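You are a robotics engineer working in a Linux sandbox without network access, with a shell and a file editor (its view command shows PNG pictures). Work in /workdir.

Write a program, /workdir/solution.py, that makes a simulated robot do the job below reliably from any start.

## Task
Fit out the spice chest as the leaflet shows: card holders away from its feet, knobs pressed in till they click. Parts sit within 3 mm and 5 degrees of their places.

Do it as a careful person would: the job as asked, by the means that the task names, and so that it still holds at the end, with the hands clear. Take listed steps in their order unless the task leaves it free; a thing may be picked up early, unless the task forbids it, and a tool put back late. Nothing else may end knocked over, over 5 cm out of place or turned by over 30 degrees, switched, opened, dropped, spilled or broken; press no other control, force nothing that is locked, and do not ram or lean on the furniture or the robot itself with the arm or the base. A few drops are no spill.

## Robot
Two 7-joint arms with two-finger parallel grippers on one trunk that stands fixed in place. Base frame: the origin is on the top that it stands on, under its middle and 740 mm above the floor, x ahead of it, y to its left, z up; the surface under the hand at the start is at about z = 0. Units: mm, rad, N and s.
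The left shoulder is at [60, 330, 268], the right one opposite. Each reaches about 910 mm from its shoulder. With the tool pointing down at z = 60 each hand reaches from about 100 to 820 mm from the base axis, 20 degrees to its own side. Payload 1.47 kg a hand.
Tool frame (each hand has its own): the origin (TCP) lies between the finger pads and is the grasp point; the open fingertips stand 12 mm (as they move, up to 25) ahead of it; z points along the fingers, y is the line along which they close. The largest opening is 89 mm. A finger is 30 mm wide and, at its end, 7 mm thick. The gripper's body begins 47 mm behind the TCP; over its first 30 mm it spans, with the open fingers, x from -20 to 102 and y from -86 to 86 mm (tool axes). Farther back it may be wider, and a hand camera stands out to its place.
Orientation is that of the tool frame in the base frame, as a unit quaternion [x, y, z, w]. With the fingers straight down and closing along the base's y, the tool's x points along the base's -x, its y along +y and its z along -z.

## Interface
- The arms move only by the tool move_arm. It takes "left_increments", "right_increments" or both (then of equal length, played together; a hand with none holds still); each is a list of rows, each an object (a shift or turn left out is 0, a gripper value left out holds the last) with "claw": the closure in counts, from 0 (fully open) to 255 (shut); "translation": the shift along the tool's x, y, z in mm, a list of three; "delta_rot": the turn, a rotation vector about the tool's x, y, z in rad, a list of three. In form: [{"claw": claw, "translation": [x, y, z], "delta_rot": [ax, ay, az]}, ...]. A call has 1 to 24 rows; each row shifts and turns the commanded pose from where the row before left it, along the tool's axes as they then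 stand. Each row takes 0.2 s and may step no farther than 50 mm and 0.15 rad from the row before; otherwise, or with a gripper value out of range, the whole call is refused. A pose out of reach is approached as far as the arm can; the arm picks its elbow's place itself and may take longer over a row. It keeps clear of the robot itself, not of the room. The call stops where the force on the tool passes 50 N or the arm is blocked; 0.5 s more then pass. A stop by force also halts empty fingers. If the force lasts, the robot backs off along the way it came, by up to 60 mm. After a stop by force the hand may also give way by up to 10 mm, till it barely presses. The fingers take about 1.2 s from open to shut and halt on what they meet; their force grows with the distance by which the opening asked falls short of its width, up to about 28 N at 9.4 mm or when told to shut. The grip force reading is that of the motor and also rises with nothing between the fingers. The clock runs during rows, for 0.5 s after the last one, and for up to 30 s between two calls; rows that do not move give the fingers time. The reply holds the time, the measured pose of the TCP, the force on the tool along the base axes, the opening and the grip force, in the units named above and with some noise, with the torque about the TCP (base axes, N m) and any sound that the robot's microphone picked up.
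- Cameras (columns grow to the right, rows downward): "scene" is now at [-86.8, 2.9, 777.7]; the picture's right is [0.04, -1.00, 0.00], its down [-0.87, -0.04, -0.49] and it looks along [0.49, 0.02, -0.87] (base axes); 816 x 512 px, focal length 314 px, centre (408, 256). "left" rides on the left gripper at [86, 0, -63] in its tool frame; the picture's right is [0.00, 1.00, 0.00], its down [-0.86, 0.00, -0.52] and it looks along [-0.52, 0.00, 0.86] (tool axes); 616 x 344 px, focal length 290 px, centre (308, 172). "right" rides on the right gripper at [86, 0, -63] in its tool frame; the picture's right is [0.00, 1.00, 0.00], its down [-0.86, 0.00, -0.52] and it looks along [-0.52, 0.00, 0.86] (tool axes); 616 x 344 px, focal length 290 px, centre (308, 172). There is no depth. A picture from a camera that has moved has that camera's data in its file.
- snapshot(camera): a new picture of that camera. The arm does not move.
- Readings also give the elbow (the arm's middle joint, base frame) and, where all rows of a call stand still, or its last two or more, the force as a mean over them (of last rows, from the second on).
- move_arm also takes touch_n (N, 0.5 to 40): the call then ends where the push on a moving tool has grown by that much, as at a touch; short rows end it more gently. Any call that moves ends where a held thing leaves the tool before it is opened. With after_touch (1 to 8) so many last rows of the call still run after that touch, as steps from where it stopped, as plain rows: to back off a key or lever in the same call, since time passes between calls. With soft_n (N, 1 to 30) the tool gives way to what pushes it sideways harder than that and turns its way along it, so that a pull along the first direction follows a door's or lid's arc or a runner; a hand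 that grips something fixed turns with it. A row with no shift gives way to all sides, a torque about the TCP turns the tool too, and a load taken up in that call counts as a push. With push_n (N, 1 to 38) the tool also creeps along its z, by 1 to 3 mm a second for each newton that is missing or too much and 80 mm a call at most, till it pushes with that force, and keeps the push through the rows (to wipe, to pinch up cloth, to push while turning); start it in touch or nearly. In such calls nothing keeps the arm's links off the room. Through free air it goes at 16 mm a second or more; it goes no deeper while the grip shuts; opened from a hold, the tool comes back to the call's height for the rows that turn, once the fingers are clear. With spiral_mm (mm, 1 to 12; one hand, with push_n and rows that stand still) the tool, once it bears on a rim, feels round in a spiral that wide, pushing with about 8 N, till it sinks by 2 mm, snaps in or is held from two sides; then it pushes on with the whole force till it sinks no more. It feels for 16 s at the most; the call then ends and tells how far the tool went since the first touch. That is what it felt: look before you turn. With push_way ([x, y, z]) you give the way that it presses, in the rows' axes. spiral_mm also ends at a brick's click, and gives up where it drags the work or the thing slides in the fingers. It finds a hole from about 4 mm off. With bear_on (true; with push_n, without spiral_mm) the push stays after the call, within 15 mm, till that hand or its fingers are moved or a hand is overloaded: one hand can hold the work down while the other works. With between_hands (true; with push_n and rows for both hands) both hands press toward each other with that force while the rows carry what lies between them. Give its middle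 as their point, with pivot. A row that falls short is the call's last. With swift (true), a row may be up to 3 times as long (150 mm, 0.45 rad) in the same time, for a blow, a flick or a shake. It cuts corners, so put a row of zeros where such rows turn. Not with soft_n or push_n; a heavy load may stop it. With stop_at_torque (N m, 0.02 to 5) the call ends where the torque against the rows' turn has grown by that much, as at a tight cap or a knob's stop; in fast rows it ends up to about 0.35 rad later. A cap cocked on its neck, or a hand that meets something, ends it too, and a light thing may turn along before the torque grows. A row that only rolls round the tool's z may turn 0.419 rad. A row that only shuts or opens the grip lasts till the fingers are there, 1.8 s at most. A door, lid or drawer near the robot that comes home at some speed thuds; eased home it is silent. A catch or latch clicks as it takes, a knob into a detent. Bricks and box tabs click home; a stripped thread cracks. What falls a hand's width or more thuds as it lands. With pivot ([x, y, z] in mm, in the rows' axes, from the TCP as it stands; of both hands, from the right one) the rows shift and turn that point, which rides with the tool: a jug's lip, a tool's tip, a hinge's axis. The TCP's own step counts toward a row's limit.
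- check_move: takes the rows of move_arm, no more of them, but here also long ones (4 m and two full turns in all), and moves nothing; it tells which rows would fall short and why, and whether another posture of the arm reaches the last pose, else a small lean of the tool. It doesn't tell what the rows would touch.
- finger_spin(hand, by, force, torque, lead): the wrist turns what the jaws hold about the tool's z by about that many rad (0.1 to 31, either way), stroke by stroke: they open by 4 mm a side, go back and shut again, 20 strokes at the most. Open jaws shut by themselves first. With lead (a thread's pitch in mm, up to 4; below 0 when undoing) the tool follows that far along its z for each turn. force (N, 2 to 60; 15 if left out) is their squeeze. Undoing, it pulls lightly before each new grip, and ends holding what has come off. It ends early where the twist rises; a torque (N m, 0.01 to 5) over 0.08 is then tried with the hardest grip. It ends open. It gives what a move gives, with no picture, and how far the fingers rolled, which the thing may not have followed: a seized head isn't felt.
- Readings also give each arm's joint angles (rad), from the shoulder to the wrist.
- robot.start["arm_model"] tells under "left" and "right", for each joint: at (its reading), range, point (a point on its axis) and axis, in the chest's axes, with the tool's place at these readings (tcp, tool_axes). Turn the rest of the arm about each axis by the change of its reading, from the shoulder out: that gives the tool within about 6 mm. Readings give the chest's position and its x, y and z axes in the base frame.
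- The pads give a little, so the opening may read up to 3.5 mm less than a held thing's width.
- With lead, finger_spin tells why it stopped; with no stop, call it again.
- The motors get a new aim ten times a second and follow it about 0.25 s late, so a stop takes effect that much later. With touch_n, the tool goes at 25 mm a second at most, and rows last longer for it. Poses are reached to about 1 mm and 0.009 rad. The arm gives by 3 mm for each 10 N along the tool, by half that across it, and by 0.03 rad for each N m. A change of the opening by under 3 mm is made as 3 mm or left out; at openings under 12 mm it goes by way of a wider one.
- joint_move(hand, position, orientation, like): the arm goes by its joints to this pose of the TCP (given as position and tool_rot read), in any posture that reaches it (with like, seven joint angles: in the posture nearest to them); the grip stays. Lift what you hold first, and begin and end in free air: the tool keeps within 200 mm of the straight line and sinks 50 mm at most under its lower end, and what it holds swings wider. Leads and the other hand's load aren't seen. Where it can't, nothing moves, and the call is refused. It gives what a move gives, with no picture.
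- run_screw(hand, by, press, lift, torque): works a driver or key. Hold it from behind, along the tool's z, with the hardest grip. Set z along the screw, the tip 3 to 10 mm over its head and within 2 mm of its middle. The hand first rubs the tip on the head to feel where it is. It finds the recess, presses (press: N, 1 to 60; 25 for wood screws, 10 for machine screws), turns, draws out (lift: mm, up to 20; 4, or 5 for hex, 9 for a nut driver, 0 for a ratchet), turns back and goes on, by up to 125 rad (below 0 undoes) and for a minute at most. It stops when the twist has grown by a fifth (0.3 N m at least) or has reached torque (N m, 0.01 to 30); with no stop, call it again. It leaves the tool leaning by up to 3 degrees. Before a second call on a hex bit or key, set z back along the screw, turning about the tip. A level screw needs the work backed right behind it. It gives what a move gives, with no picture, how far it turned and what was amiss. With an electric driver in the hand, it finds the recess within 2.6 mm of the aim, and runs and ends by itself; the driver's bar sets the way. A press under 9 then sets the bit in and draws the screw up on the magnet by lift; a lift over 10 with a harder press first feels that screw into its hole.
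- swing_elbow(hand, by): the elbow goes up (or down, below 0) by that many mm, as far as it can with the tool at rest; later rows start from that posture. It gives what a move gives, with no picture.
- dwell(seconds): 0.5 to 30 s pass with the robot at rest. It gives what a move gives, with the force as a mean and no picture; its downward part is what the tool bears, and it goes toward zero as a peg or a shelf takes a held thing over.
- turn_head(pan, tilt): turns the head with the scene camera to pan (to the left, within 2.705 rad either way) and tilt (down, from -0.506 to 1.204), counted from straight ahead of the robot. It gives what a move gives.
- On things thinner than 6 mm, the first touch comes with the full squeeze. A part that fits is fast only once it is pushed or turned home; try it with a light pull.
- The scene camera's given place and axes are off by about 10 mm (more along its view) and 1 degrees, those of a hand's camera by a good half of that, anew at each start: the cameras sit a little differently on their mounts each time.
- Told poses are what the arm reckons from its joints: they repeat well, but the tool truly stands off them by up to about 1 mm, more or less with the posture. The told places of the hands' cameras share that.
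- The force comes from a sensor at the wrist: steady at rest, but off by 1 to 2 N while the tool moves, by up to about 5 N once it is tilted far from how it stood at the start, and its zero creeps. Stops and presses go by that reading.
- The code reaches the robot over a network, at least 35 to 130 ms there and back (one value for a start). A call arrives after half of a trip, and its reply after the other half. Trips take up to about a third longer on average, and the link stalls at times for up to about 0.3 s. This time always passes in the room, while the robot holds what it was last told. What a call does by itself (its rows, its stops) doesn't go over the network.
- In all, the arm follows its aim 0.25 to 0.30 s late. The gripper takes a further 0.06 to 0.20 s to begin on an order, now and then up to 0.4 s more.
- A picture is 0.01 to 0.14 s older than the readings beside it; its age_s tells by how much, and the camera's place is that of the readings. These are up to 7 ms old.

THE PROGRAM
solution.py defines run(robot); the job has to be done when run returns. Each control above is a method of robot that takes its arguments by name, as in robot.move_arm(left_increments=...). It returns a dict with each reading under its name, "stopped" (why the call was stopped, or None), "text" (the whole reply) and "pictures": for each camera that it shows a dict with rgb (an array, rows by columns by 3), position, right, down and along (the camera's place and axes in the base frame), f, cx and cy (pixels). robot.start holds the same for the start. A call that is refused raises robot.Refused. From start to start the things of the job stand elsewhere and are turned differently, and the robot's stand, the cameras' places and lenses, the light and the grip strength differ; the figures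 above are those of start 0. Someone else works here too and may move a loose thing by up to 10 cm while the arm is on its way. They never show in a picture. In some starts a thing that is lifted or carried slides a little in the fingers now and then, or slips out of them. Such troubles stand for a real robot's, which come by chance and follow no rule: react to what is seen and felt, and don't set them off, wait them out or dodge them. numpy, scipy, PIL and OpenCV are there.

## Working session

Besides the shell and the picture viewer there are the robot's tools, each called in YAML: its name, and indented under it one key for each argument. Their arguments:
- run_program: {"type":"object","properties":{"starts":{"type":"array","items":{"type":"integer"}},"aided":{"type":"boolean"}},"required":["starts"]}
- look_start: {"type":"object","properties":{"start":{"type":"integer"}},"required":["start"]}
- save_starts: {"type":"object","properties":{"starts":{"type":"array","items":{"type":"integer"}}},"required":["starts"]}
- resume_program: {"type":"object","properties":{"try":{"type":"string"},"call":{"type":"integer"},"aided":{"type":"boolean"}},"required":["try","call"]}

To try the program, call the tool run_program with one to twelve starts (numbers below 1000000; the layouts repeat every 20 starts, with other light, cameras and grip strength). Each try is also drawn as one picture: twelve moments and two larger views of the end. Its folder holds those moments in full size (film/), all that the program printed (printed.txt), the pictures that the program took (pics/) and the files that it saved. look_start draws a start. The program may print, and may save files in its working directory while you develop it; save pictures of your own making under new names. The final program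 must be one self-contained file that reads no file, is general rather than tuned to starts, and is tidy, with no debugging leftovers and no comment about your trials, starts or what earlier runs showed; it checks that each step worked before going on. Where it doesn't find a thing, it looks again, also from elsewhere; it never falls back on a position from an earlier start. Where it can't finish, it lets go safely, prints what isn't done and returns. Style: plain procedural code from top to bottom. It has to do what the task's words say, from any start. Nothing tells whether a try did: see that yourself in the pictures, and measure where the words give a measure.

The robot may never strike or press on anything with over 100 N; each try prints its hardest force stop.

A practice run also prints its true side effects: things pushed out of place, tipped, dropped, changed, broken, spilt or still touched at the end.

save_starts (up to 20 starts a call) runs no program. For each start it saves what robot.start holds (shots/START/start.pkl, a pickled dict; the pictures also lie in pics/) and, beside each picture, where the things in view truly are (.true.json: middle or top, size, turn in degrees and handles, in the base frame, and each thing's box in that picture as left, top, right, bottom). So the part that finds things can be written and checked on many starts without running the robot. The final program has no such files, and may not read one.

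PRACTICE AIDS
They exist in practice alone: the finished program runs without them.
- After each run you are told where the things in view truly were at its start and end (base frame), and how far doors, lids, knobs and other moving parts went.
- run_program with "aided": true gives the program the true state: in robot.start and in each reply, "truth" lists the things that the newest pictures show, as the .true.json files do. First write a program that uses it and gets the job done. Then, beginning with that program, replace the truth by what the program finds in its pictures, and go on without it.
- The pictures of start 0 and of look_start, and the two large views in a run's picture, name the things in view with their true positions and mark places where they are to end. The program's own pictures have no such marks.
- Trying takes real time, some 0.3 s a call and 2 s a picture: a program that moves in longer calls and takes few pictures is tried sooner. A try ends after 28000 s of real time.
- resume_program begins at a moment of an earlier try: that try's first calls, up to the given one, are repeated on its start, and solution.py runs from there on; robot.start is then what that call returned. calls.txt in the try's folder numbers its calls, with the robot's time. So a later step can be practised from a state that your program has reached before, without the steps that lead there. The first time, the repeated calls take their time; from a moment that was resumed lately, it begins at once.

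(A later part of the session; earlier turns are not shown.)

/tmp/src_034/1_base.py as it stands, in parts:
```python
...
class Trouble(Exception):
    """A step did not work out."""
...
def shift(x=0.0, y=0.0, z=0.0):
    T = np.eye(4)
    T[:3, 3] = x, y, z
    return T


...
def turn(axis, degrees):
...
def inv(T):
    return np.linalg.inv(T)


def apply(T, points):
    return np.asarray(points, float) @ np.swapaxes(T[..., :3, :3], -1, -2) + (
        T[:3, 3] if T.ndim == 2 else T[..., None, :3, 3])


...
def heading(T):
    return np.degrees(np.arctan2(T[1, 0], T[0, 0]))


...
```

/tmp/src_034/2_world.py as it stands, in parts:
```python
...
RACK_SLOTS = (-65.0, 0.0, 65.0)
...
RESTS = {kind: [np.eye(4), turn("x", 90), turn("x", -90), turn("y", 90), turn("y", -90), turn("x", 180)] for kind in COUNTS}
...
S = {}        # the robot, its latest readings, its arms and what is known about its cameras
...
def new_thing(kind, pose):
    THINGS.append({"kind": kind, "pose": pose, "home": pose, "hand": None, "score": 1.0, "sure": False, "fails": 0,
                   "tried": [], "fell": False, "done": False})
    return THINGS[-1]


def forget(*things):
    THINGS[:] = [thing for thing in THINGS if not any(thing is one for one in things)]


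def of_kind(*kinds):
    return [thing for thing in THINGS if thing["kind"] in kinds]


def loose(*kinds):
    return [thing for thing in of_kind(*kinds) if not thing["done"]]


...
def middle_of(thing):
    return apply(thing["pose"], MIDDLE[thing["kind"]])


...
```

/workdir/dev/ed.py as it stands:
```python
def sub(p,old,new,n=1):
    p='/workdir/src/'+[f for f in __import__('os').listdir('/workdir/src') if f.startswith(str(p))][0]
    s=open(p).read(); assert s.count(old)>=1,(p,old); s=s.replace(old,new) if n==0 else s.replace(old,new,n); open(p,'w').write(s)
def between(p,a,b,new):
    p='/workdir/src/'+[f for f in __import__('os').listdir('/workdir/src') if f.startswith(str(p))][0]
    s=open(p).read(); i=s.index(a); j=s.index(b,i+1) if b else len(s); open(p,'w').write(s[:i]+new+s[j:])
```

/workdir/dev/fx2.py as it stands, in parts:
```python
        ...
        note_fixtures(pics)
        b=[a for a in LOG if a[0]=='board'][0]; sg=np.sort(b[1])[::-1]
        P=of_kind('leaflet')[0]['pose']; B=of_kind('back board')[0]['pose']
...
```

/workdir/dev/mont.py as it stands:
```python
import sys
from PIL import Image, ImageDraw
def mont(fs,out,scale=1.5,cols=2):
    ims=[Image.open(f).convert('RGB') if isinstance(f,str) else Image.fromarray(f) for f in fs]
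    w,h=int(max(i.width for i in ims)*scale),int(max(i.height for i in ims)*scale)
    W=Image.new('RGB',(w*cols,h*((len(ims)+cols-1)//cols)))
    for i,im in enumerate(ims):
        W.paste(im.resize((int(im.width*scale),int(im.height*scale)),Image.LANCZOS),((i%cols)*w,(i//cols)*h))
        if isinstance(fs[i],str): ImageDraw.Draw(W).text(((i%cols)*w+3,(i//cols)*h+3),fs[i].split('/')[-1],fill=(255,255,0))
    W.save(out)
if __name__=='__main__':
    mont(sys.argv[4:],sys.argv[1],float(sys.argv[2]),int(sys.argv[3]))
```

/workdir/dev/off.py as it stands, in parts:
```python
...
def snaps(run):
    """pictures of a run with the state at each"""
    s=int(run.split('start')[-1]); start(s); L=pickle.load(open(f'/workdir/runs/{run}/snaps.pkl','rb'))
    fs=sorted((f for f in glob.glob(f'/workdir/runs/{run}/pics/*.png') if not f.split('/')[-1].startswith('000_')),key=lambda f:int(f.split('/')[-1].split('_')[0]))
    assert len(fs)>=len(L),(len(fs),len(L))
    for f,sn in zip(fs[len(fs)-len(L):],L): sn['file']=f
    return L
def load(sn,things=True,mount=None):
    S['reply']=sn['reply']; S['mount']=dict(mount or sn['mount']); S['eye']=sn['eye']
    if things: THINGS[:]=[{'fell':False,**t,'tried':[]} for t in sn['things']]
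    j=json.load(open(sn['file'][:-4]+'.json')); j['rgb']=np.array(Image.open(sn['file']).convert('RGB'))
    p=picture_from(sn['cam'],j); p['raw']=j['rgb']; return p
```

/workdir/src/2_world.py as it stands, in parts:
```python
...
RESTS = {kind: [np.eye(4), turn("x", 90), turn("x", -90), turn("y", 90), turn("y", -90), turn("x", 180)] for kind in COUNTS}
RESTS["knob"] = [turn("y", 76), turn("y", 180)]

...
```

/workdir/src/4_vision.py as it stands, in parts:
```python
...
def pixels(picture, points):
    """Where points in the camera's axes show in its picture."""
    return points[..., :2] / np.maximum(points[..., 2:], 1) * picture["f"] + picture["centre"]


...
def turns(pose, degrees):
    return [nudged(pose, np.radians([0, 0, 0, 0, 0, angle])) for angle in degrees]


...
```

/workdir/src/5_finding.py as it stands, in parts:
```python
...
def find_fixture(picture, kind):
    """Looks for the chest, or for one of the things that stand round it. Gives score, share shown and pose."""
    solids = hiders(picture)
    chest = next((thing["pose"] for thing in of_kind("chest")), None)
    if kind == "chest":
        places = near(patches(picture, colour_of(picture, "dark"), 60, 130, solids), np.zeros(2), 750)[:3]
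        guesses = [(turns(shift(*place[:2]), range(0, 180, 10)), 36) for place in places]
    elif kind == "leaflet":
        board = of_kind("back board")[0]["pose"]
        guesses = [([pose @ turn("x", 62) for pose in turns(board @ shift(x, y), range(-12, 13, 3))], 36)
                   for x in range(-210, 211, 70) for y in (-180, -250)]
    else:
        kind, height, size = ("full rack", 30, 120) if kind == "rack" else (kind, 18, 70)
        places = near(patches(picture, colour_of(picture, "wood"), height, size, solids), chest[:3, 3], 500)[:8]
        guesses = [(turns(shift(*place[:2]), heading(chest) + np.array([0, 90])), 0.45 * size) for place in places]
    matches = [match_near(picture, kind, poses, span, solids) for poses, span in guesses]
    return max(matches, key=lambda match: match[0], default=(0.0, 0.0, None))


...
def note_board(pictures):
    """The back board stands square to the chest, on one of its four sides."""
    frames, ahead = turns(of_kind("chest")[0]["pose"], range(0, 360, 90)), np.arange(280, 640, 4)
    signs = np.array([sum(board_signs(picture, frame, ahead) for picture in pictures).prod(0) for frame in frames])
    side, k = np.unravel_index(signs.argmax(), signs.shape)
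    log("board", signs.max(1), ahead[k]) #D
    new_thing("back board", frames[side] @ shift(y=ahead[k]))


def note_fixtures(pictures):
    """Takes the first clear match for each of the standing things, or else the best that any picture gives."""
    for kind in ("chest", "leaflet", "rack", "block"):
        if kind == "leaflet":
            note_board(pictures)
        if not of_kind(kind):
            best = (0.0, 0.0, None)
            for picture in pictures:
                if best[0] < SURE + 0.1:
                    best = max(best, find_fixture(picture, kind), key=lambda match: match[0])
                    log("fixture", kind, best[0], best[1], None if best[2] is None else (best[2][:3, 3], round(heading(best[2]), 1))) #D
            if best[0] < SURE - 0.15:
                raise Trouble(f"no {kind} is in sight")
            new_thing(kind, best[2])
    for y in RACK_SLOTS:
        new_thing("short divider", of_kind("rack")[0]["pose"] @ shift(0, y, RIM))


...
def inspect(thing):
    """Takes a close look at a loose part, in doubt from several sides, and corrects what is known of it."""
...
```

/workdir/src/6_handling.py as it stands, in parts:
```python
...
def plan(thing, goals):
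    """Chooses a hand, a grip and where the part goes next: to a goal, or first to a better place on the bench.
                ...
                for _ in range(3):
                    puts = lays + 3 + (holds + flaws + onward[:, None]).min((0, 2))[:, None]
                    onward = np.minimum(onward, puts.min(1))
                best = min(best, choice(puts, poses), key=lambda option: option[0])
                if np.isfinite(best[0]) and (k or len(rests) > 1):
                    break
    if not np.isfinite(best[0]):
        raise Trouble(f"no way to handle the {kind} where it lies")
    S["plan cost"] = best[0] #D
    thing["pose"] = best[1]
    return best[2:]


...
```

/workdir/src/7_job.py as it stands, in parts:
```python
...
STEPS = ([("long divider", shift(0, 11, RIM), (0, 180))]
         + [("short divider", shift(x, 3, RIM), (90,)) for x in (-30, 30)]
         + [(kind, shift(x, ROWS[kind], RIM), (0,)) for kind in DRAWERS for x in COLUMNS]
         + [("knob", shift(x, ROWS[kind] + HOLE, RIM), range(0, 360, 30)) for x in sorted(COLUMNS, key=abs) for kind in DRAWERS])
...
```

```bash
cd /workdir; cat > /tmp/e.py <<'E'
exec(open('/workdir/dev/ed.py').read())
sub(5,'''        board = of_kind("back board")[0]["pose"]
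        guesses = [([pose @ turn("x", 62) for pose in turns(board @ shift(x, y), range(-12, 13, 3))], 36)
                   for x in range(-210, 211, 70) for y in (-180, -250)]
''','''        to_board = shift(*chest[:3, 3]) @ turn("z", heading(of_kind("back board")[0]["pose"]))
        guesses = [([pose @ turn("x", 62) for pose in turns(to_board @ shift(x, y), range(-12, 13, 3))], 36)
                   for x in range(-210, 211, 70) for y in (170, 240)]
''')
sub(5,'''    frames, ahead = turns(of_kind("chest")''','''    forget(*of_kind("back board"))
    frames, ahead = turns(of_kind("chest")''')
sub(5,'''    """Takes the first clear match for each of the standing things, or else the best that any picture gives."""
    for kind in ("chest", "leaflet", "rack", "block"):
        if kind == "leaflet":
            note_board(pictures)
''','''    """Takes the first clear match for each of the standing things, or else the best that any picture gives.

    The back board tells on which side the leaflet stands, and is measured again once it is known what that hides.
    """
    for kind in ("chest", "leaflet", "rack", "block"):
''')
sub(5,'''            new_thing(kind, best[2])
    for y in RACK_SLOTS:''','''            new_thing(kind, best[2])
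        if kind in ("chest", "leaflet"):
            note_board(pictures)
    for y in RACK_SLOTS:''')
E
python3 /tmp/e.py; sed -i "s/if a\[0\]=='board'\]\[0\]/if a[0]=='board'][-1]/" dev/fx2.py
(timeout 570 python3 -W ignore dev/fx2.py 0 > /tmp/d1.txt 2>&1 &  timeout 570 python3 -W ignore dev/fx2.py 1 > /tmp/d2.txt 2>&1; wait); cat /tmp/d1.txt /tmp/d2.txt | sort | sed 's/old \[[^]]*\]//g; s/old None//g; s/None//g' | cut -c1-200
```

```text
031_start102 | 436 680/83 leaf 0.64 [39. -1.] 2  14s | 420 461/55 leaf 0.67 [ 19. -10.] 2  14s
031_start103 | 412 1003/263 leaf 0.59 [ -3. -17.] -1  13s | 420 892/286 leaf 0.61 [ 13. -12.] -1  12s
031_start106 | 404 4248/105 leaf 0.71 [-22. -17.] -2  14s | 424 7810/102 leaf 0.72 [ 1. -5.] -1  15s
031_start107 | 436 885/103 leaf 0.62 [30. 12.] -1  14s | 420 815/91 leaf 0.62 [ 5. -9.] -2  14s
031_start110 | 404 672/45 leaf 0.62 [ -2. -43.] 1  15s | 420 558/60 leaf 0.67 [ 15. -16.] -0  14s
031_start111 | 416 1054/131 leaf 0.65 [ 16. -14.] 3  14s | 416 1110/142 leaf 0.62 [ 14. -11.] 2  14s
031_start113 | 424 8777/205 leaf 0.71  7  13s | 424 7189/202 leaf 0.73  7  8s
031_start114 | 412 5395/81 leaf 0.69  7  13s | 424 8448/92 leaf 0.68  5  13s
031_start115 | 412 4964/30 leaf 0.68  3  13s | 428 7220/37 leaf 0.71  3  13s
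031_start116 | 416 692/59 leaf 0.65 [  0. -24.] -3  14s | 420 960/67 leaf 0.64 [ 12. -11.] -2  14s
031_start117 | 428 497/72 leaf 0.59 [ 29. -19.] 8  14s | 416 804/91 leaf 0.59 [  7. -13.] 7  14s
031_start119 | 408 8869/141 leaf 0.70  2  13s | 424 7733/185 leaf 0.71  -0  13s
033_start40 | 424 4683/301 leaf 0.70  -2  14s | 424 4383/263 leaf 0.71  -2  14s
033_start41 | 404 2894/41 leaf 0.71  -1  14s | 424 6496/29 leaf 0.72  -1  8s
033_start44 | 408 6582/63 leaf 0.67  -3  13s | 428 8119/121 leaf 0.72  -2  12s
033_start48 | 408 6767/169 leaf 0.73  -0  13s | 424 6600/177 leaf 0.73  -1  8s
033_start49 | 404 3866/35 leaf 0.72  -1  14s | 428 5572/53 leaf 0.72  -1  11s
033_start50 | 416 614/130 leaf 0.65 [  2. -11.] -1  13s | 416 1013/161 leaf 0.62 [ 14. -15.] -1  13s
033_start52 | 424 3585/33 leaf 0.75  3  8s | 428 7020/116 leaf 0.77  0  11s
033_start53 | 412 3294/17 leaf 0.72  9  11s | 424 8152/26 leaf 0.74  7  8s
033_start55 | 400 5627/34 leaf 0.69  3  14s | 424 9635/40 leaf 0.76  2  8s
043_start200 | 396 4078/16 leaf 0.72  -2  14s | 424 7544/29 leaf 0.74  -2  8s
043_start201 | 424 3890/267 leaf 0.71  -1  14s | 428 3788/253 leaf 0.72  -1  8s
043_start203 | 428 1219/440 leaf 0.66 [ 44. -12.] 0  14s | 416 1624/321 leaf 0.67 [ 17. -11.] -1  14s
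043_start204 | 408 4952/353 leaf 0.72  -2  12s | 424 7090/358 leaf 0.74  -3  8s
043_start205 | 416 4139/26 leaf 0.73  -4  8s | 424 5320/46 leaf 0.72  -5  12s
043_start206 | 432 3583/347 leaf 0.59 [-15.  18.] 1  14s | 420 4074/291 leaf 0.71 [ -2. -10.] -0  14s
043_start208 | 400 4345/29 leaf 0.70  -0  14s | 424 7600/44 leaf 0.74  -0  13s
043_start209 | 412 3104/55 leaf 0.74  1  8s | 428 5266/60 leaf 0.73  -1  11s
043_start210 | 412 746/109 leaf 0.62 [ -6. -35.] 2  14s | 420 994/123 leaf 0.66 [ 18. -14.] -0  14s
043_start212 | 412 6091/51 leaf 0.69  1  13s | 424 8027/74 leaf 0.72  1  8s
043_start216 | 428 607/75 leaf 0.63 [35. -1.] 0  14s | 416 597/50 leaf 0.66 [ 17. -12.] -2  15s
043_start218 | 412 4899/184 leaf 0.74  -2  8s | 424 6910/188 leaf 0.74  -3  8s
```

```bash
cd /workdir; awk '/slipped/{f=1} f' runs/043_start208/log.txt | grep -v -e "   press" -e "   touch" -e "   chest" -e "peck" -e room -e HEARD -e seated | cut -c1-165 | head -170
```

```text
 726.7 TROUBLE the knob slipped out of the fingers
 733.9    part? knob 0.80 [140.  -27.5  10. ] [147.25 -31.93   6.85] [-0.97  0.    0.24]
 733.9    changes []
 751.4 inspect knob -> knob 0.91 [231.79 -79.54   6.85] [-0.97 -0.    0.24] 45
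 751.4 PLAN knob left True 0.89 [231.79 -79.54   6.85] [-0.97 -0.    0.24] -> [395.96 240.19  80.  ] [ 0. -0.  1.] lean 38 width 19.00
 762.1    before grip knob 0.92 1.00 [ 0.44  0.26 -0.08] 1.06
 767.3    table at -2.19 [-0.3  0.3  0.4]
 769.5    gripped 18.40 [-0.39  0.38  0.44]
 771.6    STOP: stopped (left hand): the held thing left the tool; the commanded pose is now the measured one
 771.6 TROUBLE the knob slipped out of the fingers
 779.8    part? knob 0.79 [270. -55.  10.] [262.1  -60.44   6.85] [-0.97 -0.    0.24]
 779.8    changes [array([290. , -72.5,   0. ]), array([267.5, -97.5,   0. ])]
 798.0 inspect knob -> knob 0.79 [ 327.65 -216.17    6.85] [-0.97  0.    0.24] -24
 803.7 inspect knob -> knob 0.84 [ 327.65 -216.17    6.85] [-0.97  0.    0.24] -24
 803.7 PLAN knob left False 4.22 [ 327.65 -216.17    6.85] [-0.97  0.    0.24] -> [293.21  61.76   6.85] [-0.97  0.    0.24] lean 0 width 19.00
 813.0    before grip knob 0.81 1.00 [-0.53 -1.36 -0.06] 2.87
 818.2    table at -1.35 [-0.4  0.6  1. ]
 820.4    gripped 18.40 [-0.42  0.17  0.06]
 830.2    put down at 0.09
 844.0 inspect knob -> knob 0.92 [292.35  62.8    6.85] [-0.97  0.    0.24] -59
 844.0 PLAN knob right True 0.89 [292.35  62.8    6.85] [-0.97  0.    0.24] -> [395.96 240.19  80.  ] [-0.  0.  1.] lean 38 width 19.00
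 857.0    before grip knob 0.90 1.00 [ 0.55 -0.03  0.16] 0.02
 862.3    table at -2.52 [ 0.7 -0.1  0. ]
 864.3    gripped 18.40 [ 0.76 -0.28  0.3 ]
 870.3    held knob 0.80 0.95 [ 0.41  0.18 -0.46] [-0.08  1.9   0.07]
 893.5 DONE knob
 906.6 inspect knob -> knob 0.84 [ 417.61 -155.02    6.85] [-0.97  0.    0.24] -77
 906.6 PLAN knob right False 4.15 [ 417.61 -155.02    6.85] [-0.97  0.    0.24] -> [306.79  38.24   6.85] [-0.97  0.    0.24] lean 0 width 19.00
 922.2    before grip knob 0.79 1.00 [ 2.06 -2.26 -0.1 ] 8.43
 927.9    table at -1.61 [0.8 0.2 0.1]
 930.2    gripped 19.20 [ 0.6  -0.03  0.04]
 942.0    put down at 5.29
 956.5 inspect knob -> knob 0.90 [306.53  36.33   6.85] [-0.97  0.    0.24] 121
 956.5 PLAN knob right True 0.89 [306.53  36.33   6.85] [-0.97  0.    0.24] -> [438.44 197.81  80.  ] [-0.  0.  1.] lean 38 width 19.00
 970.7    before grip knob 0.85 1.00 [0.48 0.62 0.05] 0.12
 976.1    table at -2.32 [0.8 0.1 0.2]
 978.5    gripped 18.40 [0.63 0.33 0.13]
 986.8    held knob 0.67 0.92 [ 1.62  0.04 -0.32] [-0.01  0.73  0.01]
1010.0 DONE knob
1021.9 inspect knob -> knob 0.91 [ 386.55 -205.23    6.85] [-0.97  0.    0.24] 92
1021.9 PLAN knob right True 0.96 [ 386.55 -205.23    6.85] [-0.97  0.    0.24] -> [438.33 282.67  80.  ] [-0.  0.  1.] lean 38 width 19.00
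1037.0    before grip knob 0.84 1.00 [-0.29  0.06  0.02] 0.45
1042.6    table at -2.38 [ 0.2 -0.2  0.6]
1044.8    gripped 18.40 [ 0.79  0.05 -0.14]
1053.2    held knob 0.77 0.96 [-0.29 -0.04 -1.21] [ 0.01  0.34 -0.01]
1092.4 DONE knob
1102.7 inspect knob -> knob 0.82 [ 372.42 -165.99    6.85] [-0.97  0.    0.24] 141
1113.9 inspect knob -> knob 0.86 [ 372.3  -165.94    6.85] [-0.97  0.    0.24] 142
1113.9 PLAN knob right True 0.89 [ 372.3  -165.94    6.85] [-0.97  0.    0.24] -> [480.81 240.29  80.  ] [-0.  0.  1.] lean 38 width 19.00
1123.9    before grip knob 0.82 1.00 [-0.    0.66  0.19] 1.39
1129.5    table at -2.75 [0.5 0.  0.3]
1131.7    gripped 18.40 [ 0.69  0.02 -0.39]
1140.2    held knob 0.80 0.96 [ 0.68 -0.07 -0.86] [ 0.02  1.96 -0.01]
1168.8 DONE knob
1179.2 inspect knob -> knob 0.65 [139.99 -26.17  22.  ] [-0.  0. -1.] 131
1190.0 inspect knob -> knob 0.67 [136.73 -22.79  22.  ] [ 0.  0. -1.] -86
1201.3 inspect knob -> knob 0.63 [136.73 -22.79  22.  ] [ 0.  0. -1.] -86
1205.0 inspect knob -> knob 0.92 [260.44 -58.67   6.85] [-0.97  0.    0.24] 36
1205.0 PLAN knob left False 4.65 [260.44 -58.67   6.85] [-0.97  0.    0.24] -> [306.79  38.24   6.85] [-0.97  0.    0.24] lean 30 width 19.00
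1214.8    before grip knob 0.92 1.00 [0.7  0.6  0.28] 0.53
1219.3    table at 2.96 [-1.   0.2  0.8]
1221.3    gripped 18.40 [-0.82  0.09  0.49]
1230.9    put down at 4.63
1257.8 inspect knob -> knob 0.85 [307.03  38.27   6.85] [-0.97  0.    0.24] 119
1257.8 PLAN knob right True 0.89 [307.03  38.27   6.85] [-0.97  0.    0.24] -> [353.58 197.71  80.  ] [-0.  0.  1.] lean 38 width 19.00
1273.0    before grip knob 0.87 1.00 [-0.3   0.2  -0.07] 0.16
1278.4    table at -2.30 [0.8 0.2 0.4]
1280.6    gripped 18.40 [ 0.78  0.14 -0.31]
1289.6    held knob 0.74 0.85 [ 0.17 -0.09 -0.99] [ 0.03  0.75 -0.02]
1311.8 DONE knob
1329.6    part? knob 0.79 [140.  -27.5  10. ] [147.21 -31.88   6.85] [-0.97  0.    0.24]
1329.6    part? knob 0.62 [450. 220.  90.] [452.92 214.57  86.85] [-0.97 -0.    0.24]
1329.6    part? knob 0.56 [405. 180.  90.] [410.92 173.83  86.85] [-0.97 -0.    0.24]
1329.6    part? knob 0.60 [395.  202.5  90. ] [385.8  191.92  86.85] [-0.97 -0.    0.24]
1363.8 inspect knob -> knob 0.69 [130.88 -19.99   6.85] [-0.97  0.    0.24] -38
1375.4 inspect knob -> knob 0.67 [136.78 -22.95  22.  ] [-0. -0. -1.] 97
1385.8 inspect knob -> knob 0.62 [140.11 -25.94  22.  ] [ 0. -0. -1.] 12
1389.8    part? knob 0.59 [ 335.  -152.5   10. ] [ 335.21 -147.77    6.85] [-0.97 -0.    0.24]
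1474.4    part? knob 0.58 [430. 110.  10.] [420.67 112.26   6.85] [-0.97 -0.    0.24]
1474.4    part? knob 0.58 [627.5 435.   10. ] [609.82 444.74  12.85] [-0.97  0.    0.24]
1474.4    part? knob 0.55 [620.  332.5  10. ] [598.97 339.37  12.85] [-0.97 -0.    0.24]
1564.4    part? knob 0.57 [440.  117.5  10. ] [430.22 116.63   6.85] [-0.97  0.    0.24]
1584.5    part? knob 0.84 [140. -40.  10.] [136.27 -36.64   6.85] [-0.97  0.    0.24]
1600.5 inspect knob -> knob 0.66 [140.8  -26.47  22.  ] [-0.  0. -1.] -20
1611.2 inspect knob -> knob 0.67 [136.99 -22.96  22.  ] [ 0. -0. -1.] -87
1622.4 inspect knob -> knob 0.63 [136.99 -22.96  22.  ] [ 0. -0. -1.] -87
1635.9 doubtful knob 0.63
1635.9 PLAN knob right False 18.41 [136.99 -22.96  22.  ] [ 0. -0. -1.] -> [211.76  43.21   6.85] [-0.97  0.    0.24] lean 45 width 19.00
1664.1    before grip knob 0.60 1.00 [ 8.45 -4.35  0.78] 2.06
1669.1    gripped 13.10 [0.98 0.42 2.31]
1670.3 TROUBLE the fingers did not get hold of the knob
1683.2 inspect knob -> knob 0.62 [137.44 -24.53  22.  ] [ 0. -0. -1.] 126
1695.6 inspect knob -> knob 0.63 [137.44 -24.53  22.  ] [ 0. -0. -1.] 126
1706.0 inspect knob -> knob 0.63 [137.44 -24.53  22.  ] [ 0. -0. -1.] 126
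1713.8    part? knob 0.79 [137.5 -25.   10. ] [146.2  -27.15   6.85] [-0.97  0.    0.24]
1713.8    part? knob 0.61 [450.  222.5  90. ] [452.61 214.69  86.85] [-0.97 -0.    0.24]
1713.8    part? knob 0.61 [485. 270.  90.] [478.52 284.69  86.85] [-0.97 -0.    0.24]
1713.8    part? knob 0.57 [445.  242.5  90. ] [455.76 220.97  86.85] [-0.97  0.    0.24]
1713.8    part? knob 0.57 [382.5 190.   90. ] [372.93 203.98  86.85] [-0.97  0.    0.24]
1748.5 inspect knob -> knob 0.71 [126.15 -23.89   6.85] [-0.97 -0.    0.24] -5
1759.7 inspect knob -> knob 0.65 [145.82 -25.51   6.85] [-0.97 -0.    0.24] 160
1771.0 inspect knob -> knob 0.64 [126.15 -23.89   6.85] [-0.97 -0.    0.24] -5
1860.3    view failed
1860.3    view failed
1937.3    part? knob 0.56 [507.5 237.5  90. ] [507.17 231.26  86.85] [-0.97 -0.    0.24]
1971.5    part? knob 0.63 [190. 655.  10.] [200.86 655.2    6.85] [-0.97  0.    0.24]
1980.3 inspect knob -> knob 0.49 [214.85 667.67   6.85] [-0.97  0.    0.24] -143
2021.3    part? knob 0.59 [622.5 337.5  10. ] [607.69 338.32  12.85] [-0.97 -0.    0.24]
2030.9 doubtful knob 0.64
2030.9 PLAN knob left True 0.89 [126.15 -23.89   6.85] [-0.97 -0.    0.24] -> [396.06 155.34  80.  ] [-0.  0.  1.] lean 38 width 19.00
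2046.0    before grip knob 0.56 1.00 [ 5.95  1.27 -0.18] 5.77
2051.3    table at -2.38 [-1.5  0.3  1.1]
2053.6    gripped 13.70 [-1.17  0.52  1.55]
2055.0 TROUBLE the fingers did not get hold of the knob
2067.8 inspect knob -> knob 0.70 [138.47 -16.31   6.85] [-0.97 -0.    0.24] -120
2078.7 inspect knob -> knob 0.67 [145.16 -25.75   6.85] [-0.97  0.    0.24] 179
2089.0 inspect knob -> knob 0.64 [127.01 -28.52   6.85] [-0.97  0.    0.24] 9
2096.0    part? knob 0.80 [135.  -27.5  10. ] [145.56 -28.84   6.85] [-0.97  0.    0.24]
2096.0    part? knob 0.60 [592.5 322.5  10. ] [599.94 341.32  12.85] [-0.97  0.    0.24]
2096.0    part? knob 0.59 [450. 220.  90.] [452.67 214.69  86.85] [-0.97 -0.    0.24]
2096.0    part? knob 0.58 [405. 180.  90.] [408.42 190.39  86.85] [-0.97  0.    0.24]
2096.0    part? knob 0.59 [392.5 202.5  90. ] [385.81 191.82  86.85] [-0.97 -0.    0.24]
2129.3 inspect knob -> knob 0.77 [139.67 -19.42   6.85] [-0.97  0.    0.24] -123
2139.5 inspect knob -> knob 0.68 [145.26 -25.58   6.85] [-0.97  0.    0.24] 179
2149.9 inspect knob -> knob 0.63 [145.26 -25.58   6.85] [-0.97  0.    0.24] 179
2164.3    part? knob 0.56 [ 342.5 -145.    10. ] [ 326.15 -157.87    6.85] [-0.97 -0.    0.24]
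2208.8    part? knob 0.60 [442.5 117.5  10. ] [441.8  121.99  22.  ] [-0. -0. -1.]
2305.8    part? knob 0.73 [135.  -12.5  10. ] [132.83 -37.37   6.85] [-0.97  0.    0.24]
2322.8 inspect knob -> knob 0.74 [132.76 -25.54  22.  ] [ 0. -0. -1.] 100
2333.1 inspect knob -> knob 0.66 [132.76 -25.54  22.  ] [ 0. -0. -1.] 100
2338.8 inspect knob -> knob 0.64 [132.76 -25.54  22.  ] [ 0. -0. -1.] 100
2371.9    part? knob 0.57 [ 372.5 -115.    10. ] [ 379.44 -104.99    6.85] [-0.97 -0.    0.24]
2387.8    part? knob 0.66 [155.  637.5  10. ] [167.91 638.61   6.85] [-0.97  0.    0.24]
2396.9 inspect knob -> knob 0.08 [173.28 610.35   6.85] [-0.97  0.    0.24] 61
2419.0 doubtful knob 0.64
2419.0 PLAN knob left True 0.89 [127.01 -28.52   6.85] [-0.97  0.    0.24] -> [396.06 155.34  80.  ] [-0.  0.  1.] lean 38 width 19.00
2431.8    before grip knob 0.62 1.00 [ 3.95  0.52 -0.15] 12.30
2431.8 TROUBLE the knob is no longer where it was
2446.4 inspect knob -> knob 0.67 [134.47 -28.13   6.85] [-0.97  0.    0.24] 34
2453.5 inspect knob -> knob 0.61 [135.89 -29.05  22.  ] [ 0.  0. -1.] 126
2462.5 inspect knob -> knob 0.59 [131.62 -23.51  22.  ] [ 0.  0. -1.] -132
2468.8    part? knob 0.81 [135.  -27.5  10. ] [145.48 -28.82   6.85] [-0.97  0.    0.24]
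2468.8    part? knob 0.61 [450. 220.  90.] [452.72 214.9   86.85] [-0.97 -0.    0.24]
2468.8    part? knob 0.56 [405. 180.  90.] [411.88 172.88  86.85] [-0.97 -0.    0.24]
2468.8    part? knob 0.55 [445.  242.5  90. ] [453.77 254.75  86.85] [-0.97  0.    0.24]
2468.8    part? knob 0.57 [382.5 190.   90. ] [372.91 204.28  86.85] [-0.97  0.    0.24]
2468.8    part? knob 0.60 [395.  202.5  90. ] [385.8  191.75  86.85] [-0.97 -0.    0.24]
2503.7 inspect knob -> knob 0.77 [139.65 -19.81   6.85] [-0.97  0.    0.24] -121
2513.7 inspect knob -> knob 0.66 [145.03 -26.54   6.85] [-0.97 -0.    0.24] 175
2524.9 inspect knob -> knob 0.63 [121.88 -25.6    6.85] [-0.97 -0.    0.24] -4
2539.7    part? knob 0.57 [ 345.  -142.5   10. ] [ 326.16 -157.46    6.85] [-0.97 -0.    0.24]
2539.7    part? knob 0.55 [397.5 -90.   10. ] [401.18 -83.4    6.85] [-0.97  0.    0.24]
2680.0    part? knob 0.73 [135.  -12.5  10. ] [133.4  -36.72   6.85] [-0.97 -0.    0.24]
2696.5 inspect knob -> knob 0.75 [145.39 -25.94   6.85] [-0.97  0.    0.24] 178
2707.5 inspect knob -> knob 0.65 [133.   -25.38  22.  ] [ 0. -0. -1.] 66
2713.3 inspect knob -> knob 0.62 [133.   -25.38  22.  ] [ 0. -0. -1.] 66
2745.5    part? knob 0.58 [ 385.  -102.5   10. ] [399.9  -82.74   6.85] [-0.97  0.    0.24]
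2758.4    part? knob 0.66 [152.5 635.   10. ] [166.49 638.47   6.85] [-0.97  0.    0.24]
2767.5 inspect knob -> knob 0.04 [182.9  635.64   6.85] [-0.97 -0.    0.24] -152
2778.6    part? knob 0.61 [442.5 115.   10. ] [429.99 115.25   6.85] [-0.97 -0.    0.24]
2791.8 doubtful knob 0.63
2791.8 PLAN knob left True 0.89 [121.88 -25.6    6.85] [-0.97 -0.    0.24] -> [396.06 155.34  80.  ] [-0.  0.  1.] lean 38 width 19.00
2804.7    before grip knob 0.63 1.00 [ 9.88 -3.84 -0.16] 7.05
2810.1    table at -2.21 [-1.8 -0.2  1.5]
2812.3    gripped 13.70 [-1.4   0.19  1.61]
2813.6 TROUBLE the fingers did not get hold of the knob
2826.3 inspect knob -> knob 0.79 [138.24 -18.96   6.85] [-0.97 -0.    0.24] -119
2837.1 inspect knob -> knob 0.68 [144.87 -26.47   6.85] [-0.97  0.    0.24] -176
2847.2 inspect knob -> knob 0.63 [144.87 -26.47   6.85] [-0.97  0.    0.24] -176
2855.0    part? knob 0.81 [135. -30.  10.] [145.25 -29.59   6.85] [-0.97  0.    0.24]
```

```bash
cd /workdir; awk '$1>2850' runs/043_start208/log.txt | grep -e inspect -e PLAN -e TROUBLE -e gripped -e doubtful -e "before" | cut -c1-150; cat > /tmp/a.py <<'E'
exec(open('/workdir/dev/off.py').read())
L=snaps('043_start208')
ims=[]
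for i,sn in enumerate(L):
    if any(abs(sn['reply']['clock']-t)<0.3 for t in (1179.2,1190,1201.3,1363.8,1584.5,1664.1,1748.5,2046.0)):
        p=load(sn); c=pixels(p,apply(inv(p['pose']),[137,-26,10])).astype(int); r=75
        x,y=np.clip(c[0]-r,0,616-2*r),np.clip(c[1]-r,0,344-2*r)
        ims.append(cv2.resize(p['raw'][y:y+2*r,x:x+2*r],(380,380),interpolation=cv2.INTER_CUBIC)); print(i,sn['reply']['clock'])
Image.fromarray(np.vstack([np.hstack(ims[i:i+4]) for i in (0,4)])).save('/workdir/pics/a.png')
E
python3 /tmp/a.py
```

```text
2889.9 inspect knob -> knob 0.80 [138.77 -18.8    6.85] [-0.97 -0.    0.24] -124
2900.0 inspect knob -> knob 0.68 [138.77 -18.8    6.85] [-0.97 -0.    0.24] -124
2910.5 inspect knob -> knob 0.64 [125.65 -30.58   6.85] [-0.97  0.    0.24] 16
3170.5 doubtful knob 0.64
3170.5 PLAN knob left True 0.89 [125.65 -30.58   6.85] [-0.97  0.    0.24] -> [396.06 155.34  80.  ] [-0.  0.  1.] lean 38 width 19.00
3187.4    before grip knob 0.60 1.00 [-0.08  0.55  0.03] 4.49
3194.9    gripped 13.70 [-1.23  0.35  2.92]
3196.1 TROUBLE the fingers did not get hold of the knob
3209.2 inspect knob -> knob 0.79 [123.96 -29.89  22.  ] [ 0.  0. -1.] 149
3215.4 inspect knob -> knob 0.78 [123.96 -29.89  22.  ] [ 0.  0. -1.] 149
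3215.4 PLAN knob right False 18.41 [123.96 -29.89  22.  ] [ 0.  0. -1.] -> [211.76  43.21   6.85] [-0.97  0.    0.24] lean 45 width 19.00
3237.1    before grip knob 0.85 1.00 [-0.39 -0.05  0.13] 11.06
3242.9    gripped 18.80 [ 0.48 -0.56 -0.03]
3283.7 inspect knob -> knob 0.91 [155.11  74.47   6.85] [-0.97 -0.    0.24] -43
3283.7 PLAN knob right True 0.89 [155.11  74.47   6.85] [-0.97 -0.    0.24] -> [396.06 155.34  80.  ] [-0. -0.  1.] lean 38 width 19.00
3291.0    before grip knob 0.90 1.00 [-0.24 -0.4   0.19] 0.39
3298.9    gripped 18.80 [ 0.36 -0.46 -0.16]
91 1179.2
92 1190.0
93 1201.3
103 1363.8
119 1584.5
125 1664.1
131 1748.5
151 2046.0
```

View /workdir/pics/a.png

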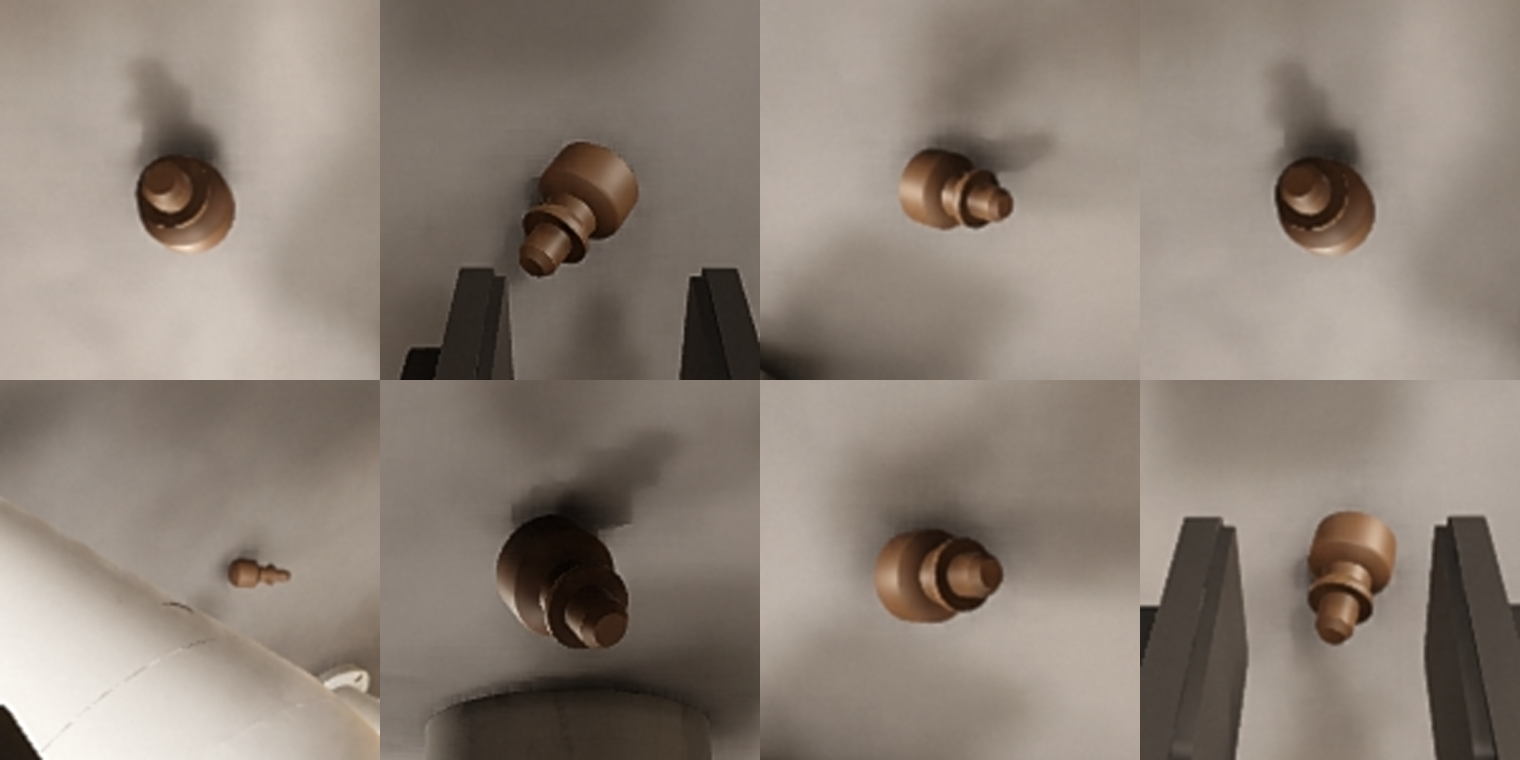

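```bash
cd /workdir; cat > /tmp/e.py <<'E'
exec(open('/workdir/dev/ed.py').read())
sub(2,'RESTS["knob"] = [turn("y", 76), turn("y", 180)]','RESTS["knob"] = [turn("y", 76), turn("y", 180), turn("y", 146)]')
E
python3 /tmp/e.py; cat > /tmp/a.py <<'E'
exec(open('/workdir/dev/off.py').read())
L=snaps('043_start208')
def replay(idx,place):
    global view_of
    ps=[load(L[i]) for i in idx]; load(L[idx[0]])
    it=iter(ps)
    def view_of(*a,**k):
        try: return next(it)
        except StopIteration: raise Trouble('x')
    t=min(loose('knob'),key=lambda t:np.linalg.norm(middle_of(t)-place)); inspect(t); return t
for idx in ([91,92,93],[103,104,105],[131,132,133]):
    t=replay(idx,[137,-26,10])
S['bench']=load(L[[i for i in range(131) if L[i]['cam']=='scene'][-1]],things=False)
t['tried']=[]
goals=[of_kind('chest')[0]['pose']@STEPS[-1][1]@turn('z',a) for a in STEPS[-1][2]]
h,g,p,inn=plan(t,goals); print(h,inn,S['plan cost'],(t['pose']@g['pose'])[:3,2],(t['pose']@g['pose'])[:3,3],p[:3,3],p[2,:3],(p@g['pose'])[:3,2],g['width'])
for a in (140,143,146,149,152):
    RESTS['knob'][2]=turn('y',a); print(a); replay([91,92,93],[137,-26,10])
E
python3 /tmp/a.py
```

```text
1179.2 inspect knob -> knob 0.81 [142.52 -29.02  20.49] [-0.56  0.   -0.83] -50
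1363.8 inspect knob -> knob 0.79 [138.22 -29.99  20.49] [-0.56 -0.   -0.83] -88
1363.8 inspect knob -> knob 0.76 [142.   -28.88  20.49] [-0.56  0.   -0.83] -50
1363.8 inspect knob -> knob 0.73 [142.   -28.88  20.49] [-0.56  0.   -0.83] -50
1748.5 inspect knob -> knob 0.78 [140.26 -24.31  20.49] [-0.56  0.   -0.83] -21
1748.5 inspect knob -> knob 0.75 [140.26 -24.31  20.49] [-0.56  0.   -0.83] -21
1748.5 inspect knob -> knob 0.76 [140.26 -24.31  20.49] [-0.56  0.   -0.83] -21Traceback (most recent call last):
  File "/tmp/a.py", line 16, in <module>
    h,g,p,inn=plan(t,goals); print(h,inn,S['plan cost'],(t['pose']@g['pose'])[:3,2],(t['pose']@g['pose'])[:3,3],p[:3,3],p[2,:3],(p@g['pose'])[:3,2],g['width'])
              ~~~~^^^^^^^^^
  File "/workdir/src/6_handling.py", line 179, in plan
    raise Trouble(f"no way to handle the {kind} where it lies")
Trouble: no way to handle the knob where it lies
```

```bash
cd /workdir; grep -B8 -A6 TROUBLE runs/043_start200/log.txt | cut -c1-160; echo; grep -B12 -A8 "out of reach" runs/043_start203/log.txt | cut -c1-160; echo;  awk '/PLAN knob/{b=""} {b=b"\n"$0} /does not go in/{print b}' runs/043_start206/log.txt | cut -c1-150 | awk '/peck/{n++; if(n>3) next} !/peck/{n=0} {print}'
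```

```text
 119.1    part? deep drawer 0.82 [293.75 296.25  37.  ] [295.9  290.71  74.  ] [0. 0. 1.]
 119.1    part? deep drawer 0.83 [125.    54.38  37.  ] [127.73  52.88  74.  ] [ 0. -0.  1.]
 119.1    part? deep drawer 0.84 [186.88 189.38  37.  ] [194.75 185.13  74.  ] [0. 0. 1.]
 119.1    part? shallow drawer 0.81 [445.62 -13.12  37.  ] [432.87 -14.5   74.  ] [-0.  0.  1.]
 119.1    part? shallow drawer 0.78 [299.38  65.62  37.  ] [294.23  68.37  74.  ] [-0. -0.  1.]
 119.1    part? shallow drawer 0.83 [ 310.62 -193.12   37.  ] [ 308.91 -201.75   74.  ] [ 0. -0.  1.]
 119.1 PLAN long divider left True 0.25 [715.35 295.16  80.  ] [0. 0. 1.] -> [458.93 177.79  80.  ] [ 0. -0.  1.] lean 0 width 6.00
 133.1    before grip long divider 0.82 0.87 [-15.72 -13.48  -0.01] 0.07
 133.1 TROUBLE the long divider is no longer where it was
 145.9 inspect long divider -> long divider 0.71 [713.45 292.13  80.  ] [ 0. -0.  1.] 43
 152.6 inspect long divider -> long divider 0.89 [715.1  295.73  80.  ] [0. 0. 1.] 45
 152.6 PLAN long divider left True 0.25 [715.1  295.73  80.  ] [0. 0. 1.] -> [458.93 177.79  80.  ] [ 0. -0.  1.] lean 0 width 6.00
 159.1    before grip long divider 0.86 0.84 [-5.69 -4.62  0.11] 0.27
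 164.4    gripped 5.90 [-0.08  0.05  0.05]
 171.5    chest 0.81 [ 0.7  -0.13  0.28] [ 0.07 -0.09 -0.11]

 884.9    press [1.16 0.21 0.12] [-0.43 -0.72  3.58]
 885.7    press [1.16 0.41 0.02] [-0.93 -1.32  7.98]
 886.6    press [ 1.26  0.91 -0.28] [-1.23 -1.82 10.68]
 887.4    press [ 1.26  1.01 -0.48] [-0.83 -1.62 13.18]
 888.3    HEARD snap
 888.3    press [ 0.96  0.51 -1.08] [-2.13 -2.12 15.78]
 891.6 DONE knob
 901.9 inspect knob -> knob 0.86 [855.85  64.69   6.85] [-0.97  0.    0.24] -78
 901.9 PLAN knob left False 8.62 [855.85  64.69   6.85] [-0.97  0.    0.24] -> [ 413.58 -200.      6.85] [-0.97  0.    0.24] lean 45 width 23.46
 911.8    before grip knob 0.87 1.00 [0.03 0.33 0.09] 0.32
 918.6    table at -1.83 [0.7 1.  1.1]
 920.9    gripped 17.20 [0.72 1.08 0.69]
 922.4 TROUBLE out of reach
 925.1    STOP: stopped (left hand): the held thing left the tool; the commanded pose is now the measured one
 925.1    HEARD thud
 932.8    part? knob 0.60 [157.5  80.   10. ] [180.18  81.67  12.85] [-0.97  0.    0.24]
 932.8    changes []
 942.2    part? knob 0.60 [157.5  77.5  10. ] [178.14  85.26  12.85] [-0.97 -0.    0.24]
 955.4 inspect knob -> knob 0.86 [586.51 123.78   6.85] [-0.97  0.    0.24] -165
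 955.4 PLAN knob left False 4.12 [586.51 123.78   6.85] [-0.97  0.    0.24] -> [ 388.24 -206.79    6.85] [-0.97  0.    0.24] lean 0 width 19.00
 966.2    before grip knob 0.79 1.00 [ 1.65 -0.24  0.21] 1.50


1107.7 PLAN knob left True 0.88 [ 338.67 -207.22    6.85] [-0.97  0.    0.24] -> [270.17 360.03  80.  ] [-0.  0.  1.] lean 38 width 19.00
1119.8    before grip knob 0.87 1.00 [ 0.55  0.18 -0.18] 0.10
1125.4    table at -2.09 [-0.8  0.6  0.9]
1127.6    gripped 18.80 [-0.18 -0.18  0.09]
1133.2    chest 0.68 [ 1.23 -3.43 -0.09] [ 0.17  0.04 -0.09]
1133.2    held knob 0.67 0.86 [-3.09  0.17  3.37] [ 0.01  3.53 -0.02]
1133.2    room 5.29 short 2.50
1136.5    peck 0 at 4.60 [-0.4  0.3  0.6] True
1139.1    peck 1 at 4.40 [-0.8  0.3  0.5] True
1141.7    peck 2 at 4.50 [-0.4  0.4  0.6] True
1160.8    chest 0.58 [1.15 4.13 0.54] [-0.11 -0.13 -0.16]
1160.8    held knob 0.66 0.78 [-2.2   0.21  2.74] [ 0.02  4.23 -0.03]
1160.8    room 5.06 short 2.50
1164.1    peck 0 at 4.47 [-0.4  0.3  0.7] True
1166.7    peck 1 at 4.37 [-0.4  0.6  0.5] True
1169.3    peck 2 at 4.57 [-0.5  0.3  0.4] True
1188.5    chest 0.58 [-0.54  3.34  0.16] [-0.08 -0.15 -0.15]
1188.5    held knob 0.60 0.76 [-1.71  0.15  2.06] [ 0.01  4.76 -0.02]
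1188.5    room 4.95 short 3.05
1192.2    peck 0 at 4.33 [-0.3  0.3  0.8] True
1194.8    peck 1 at 4.33 [-0.5  0.4  0.8] True
1197.4    peck 2 at 4.33 [-0.1  0.3  0.8] True
1215.8 TROUBLE the knob does not go in

1318.6 PLAN knob left True 0.88 [ 337.95 -209.87    6.85] [-0.97  0.    0.24] -> [270.17 360.03  80.  ] [-0.  0.  1.] lean 38 width 19.00
1330.5    before grip knob 0.87 1.00 [ 0.72  0.3  -0.16] 0.49
1336.0    table at -2.40 [-0.7 -0.2  0.4]
1338.0    gripped 18.40 [-0.55  0.29 -0.08]
1346.1    chest 0.59 [ 0.74  0.02 -0.05] [-0.05 -0.01  0.06]
1346.1    held knob 0.62 0.77 [-3.66  0.23  4.11] [-0.04  5.35  0.01]
1346.1    room 4.96 short 2.80
1349.8    peck 0 at 4.63 [-0.5  0.6  0.7] True
1352.4    peck 1 at 4.53 [-0.7  0.5  0.5] True
1355.0    peck 2 at 4.63 [-0.4  0.4  0.4] True
1374.3    chest 0.55 [1.   3.77 0.34] [-0.03 -0.15 -0.19]
1374.3    held knob 0.55 0.72 [-2.55  0.12  3.54] [-0.01  5.32 -0.01]
1374.3    room 4.95 short 2.70
1377.8    peck 0 at 4.49 [-0.7  1.   0.3] True
1380.3    peck 1 at 4.49 [-0.6  0.4  0. ] True
1382.8    peck 2 at 4.59 [-0.2  0.7  0.2] True
1401.8    chest 0.60 [2.69 1.37 0.42] [-0.06  0.19  0.03]
1401.8    held knob 0.67 0.77 [-2.34  0.13  3.14] [-0.04  5.19  0.01]
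1401.8    room 5.12 short 2.50
1405.6    peck 0 at 4.22 [-0.7  0.9  0.2] True
1408.2    peck 1 at 4.42 [-0.6  0.9  0.3] True
1410.7    peck 2 at 4.62 [-0.6  0.8  0.3] True
1429.2 TROUBLE the knob does not go in
```

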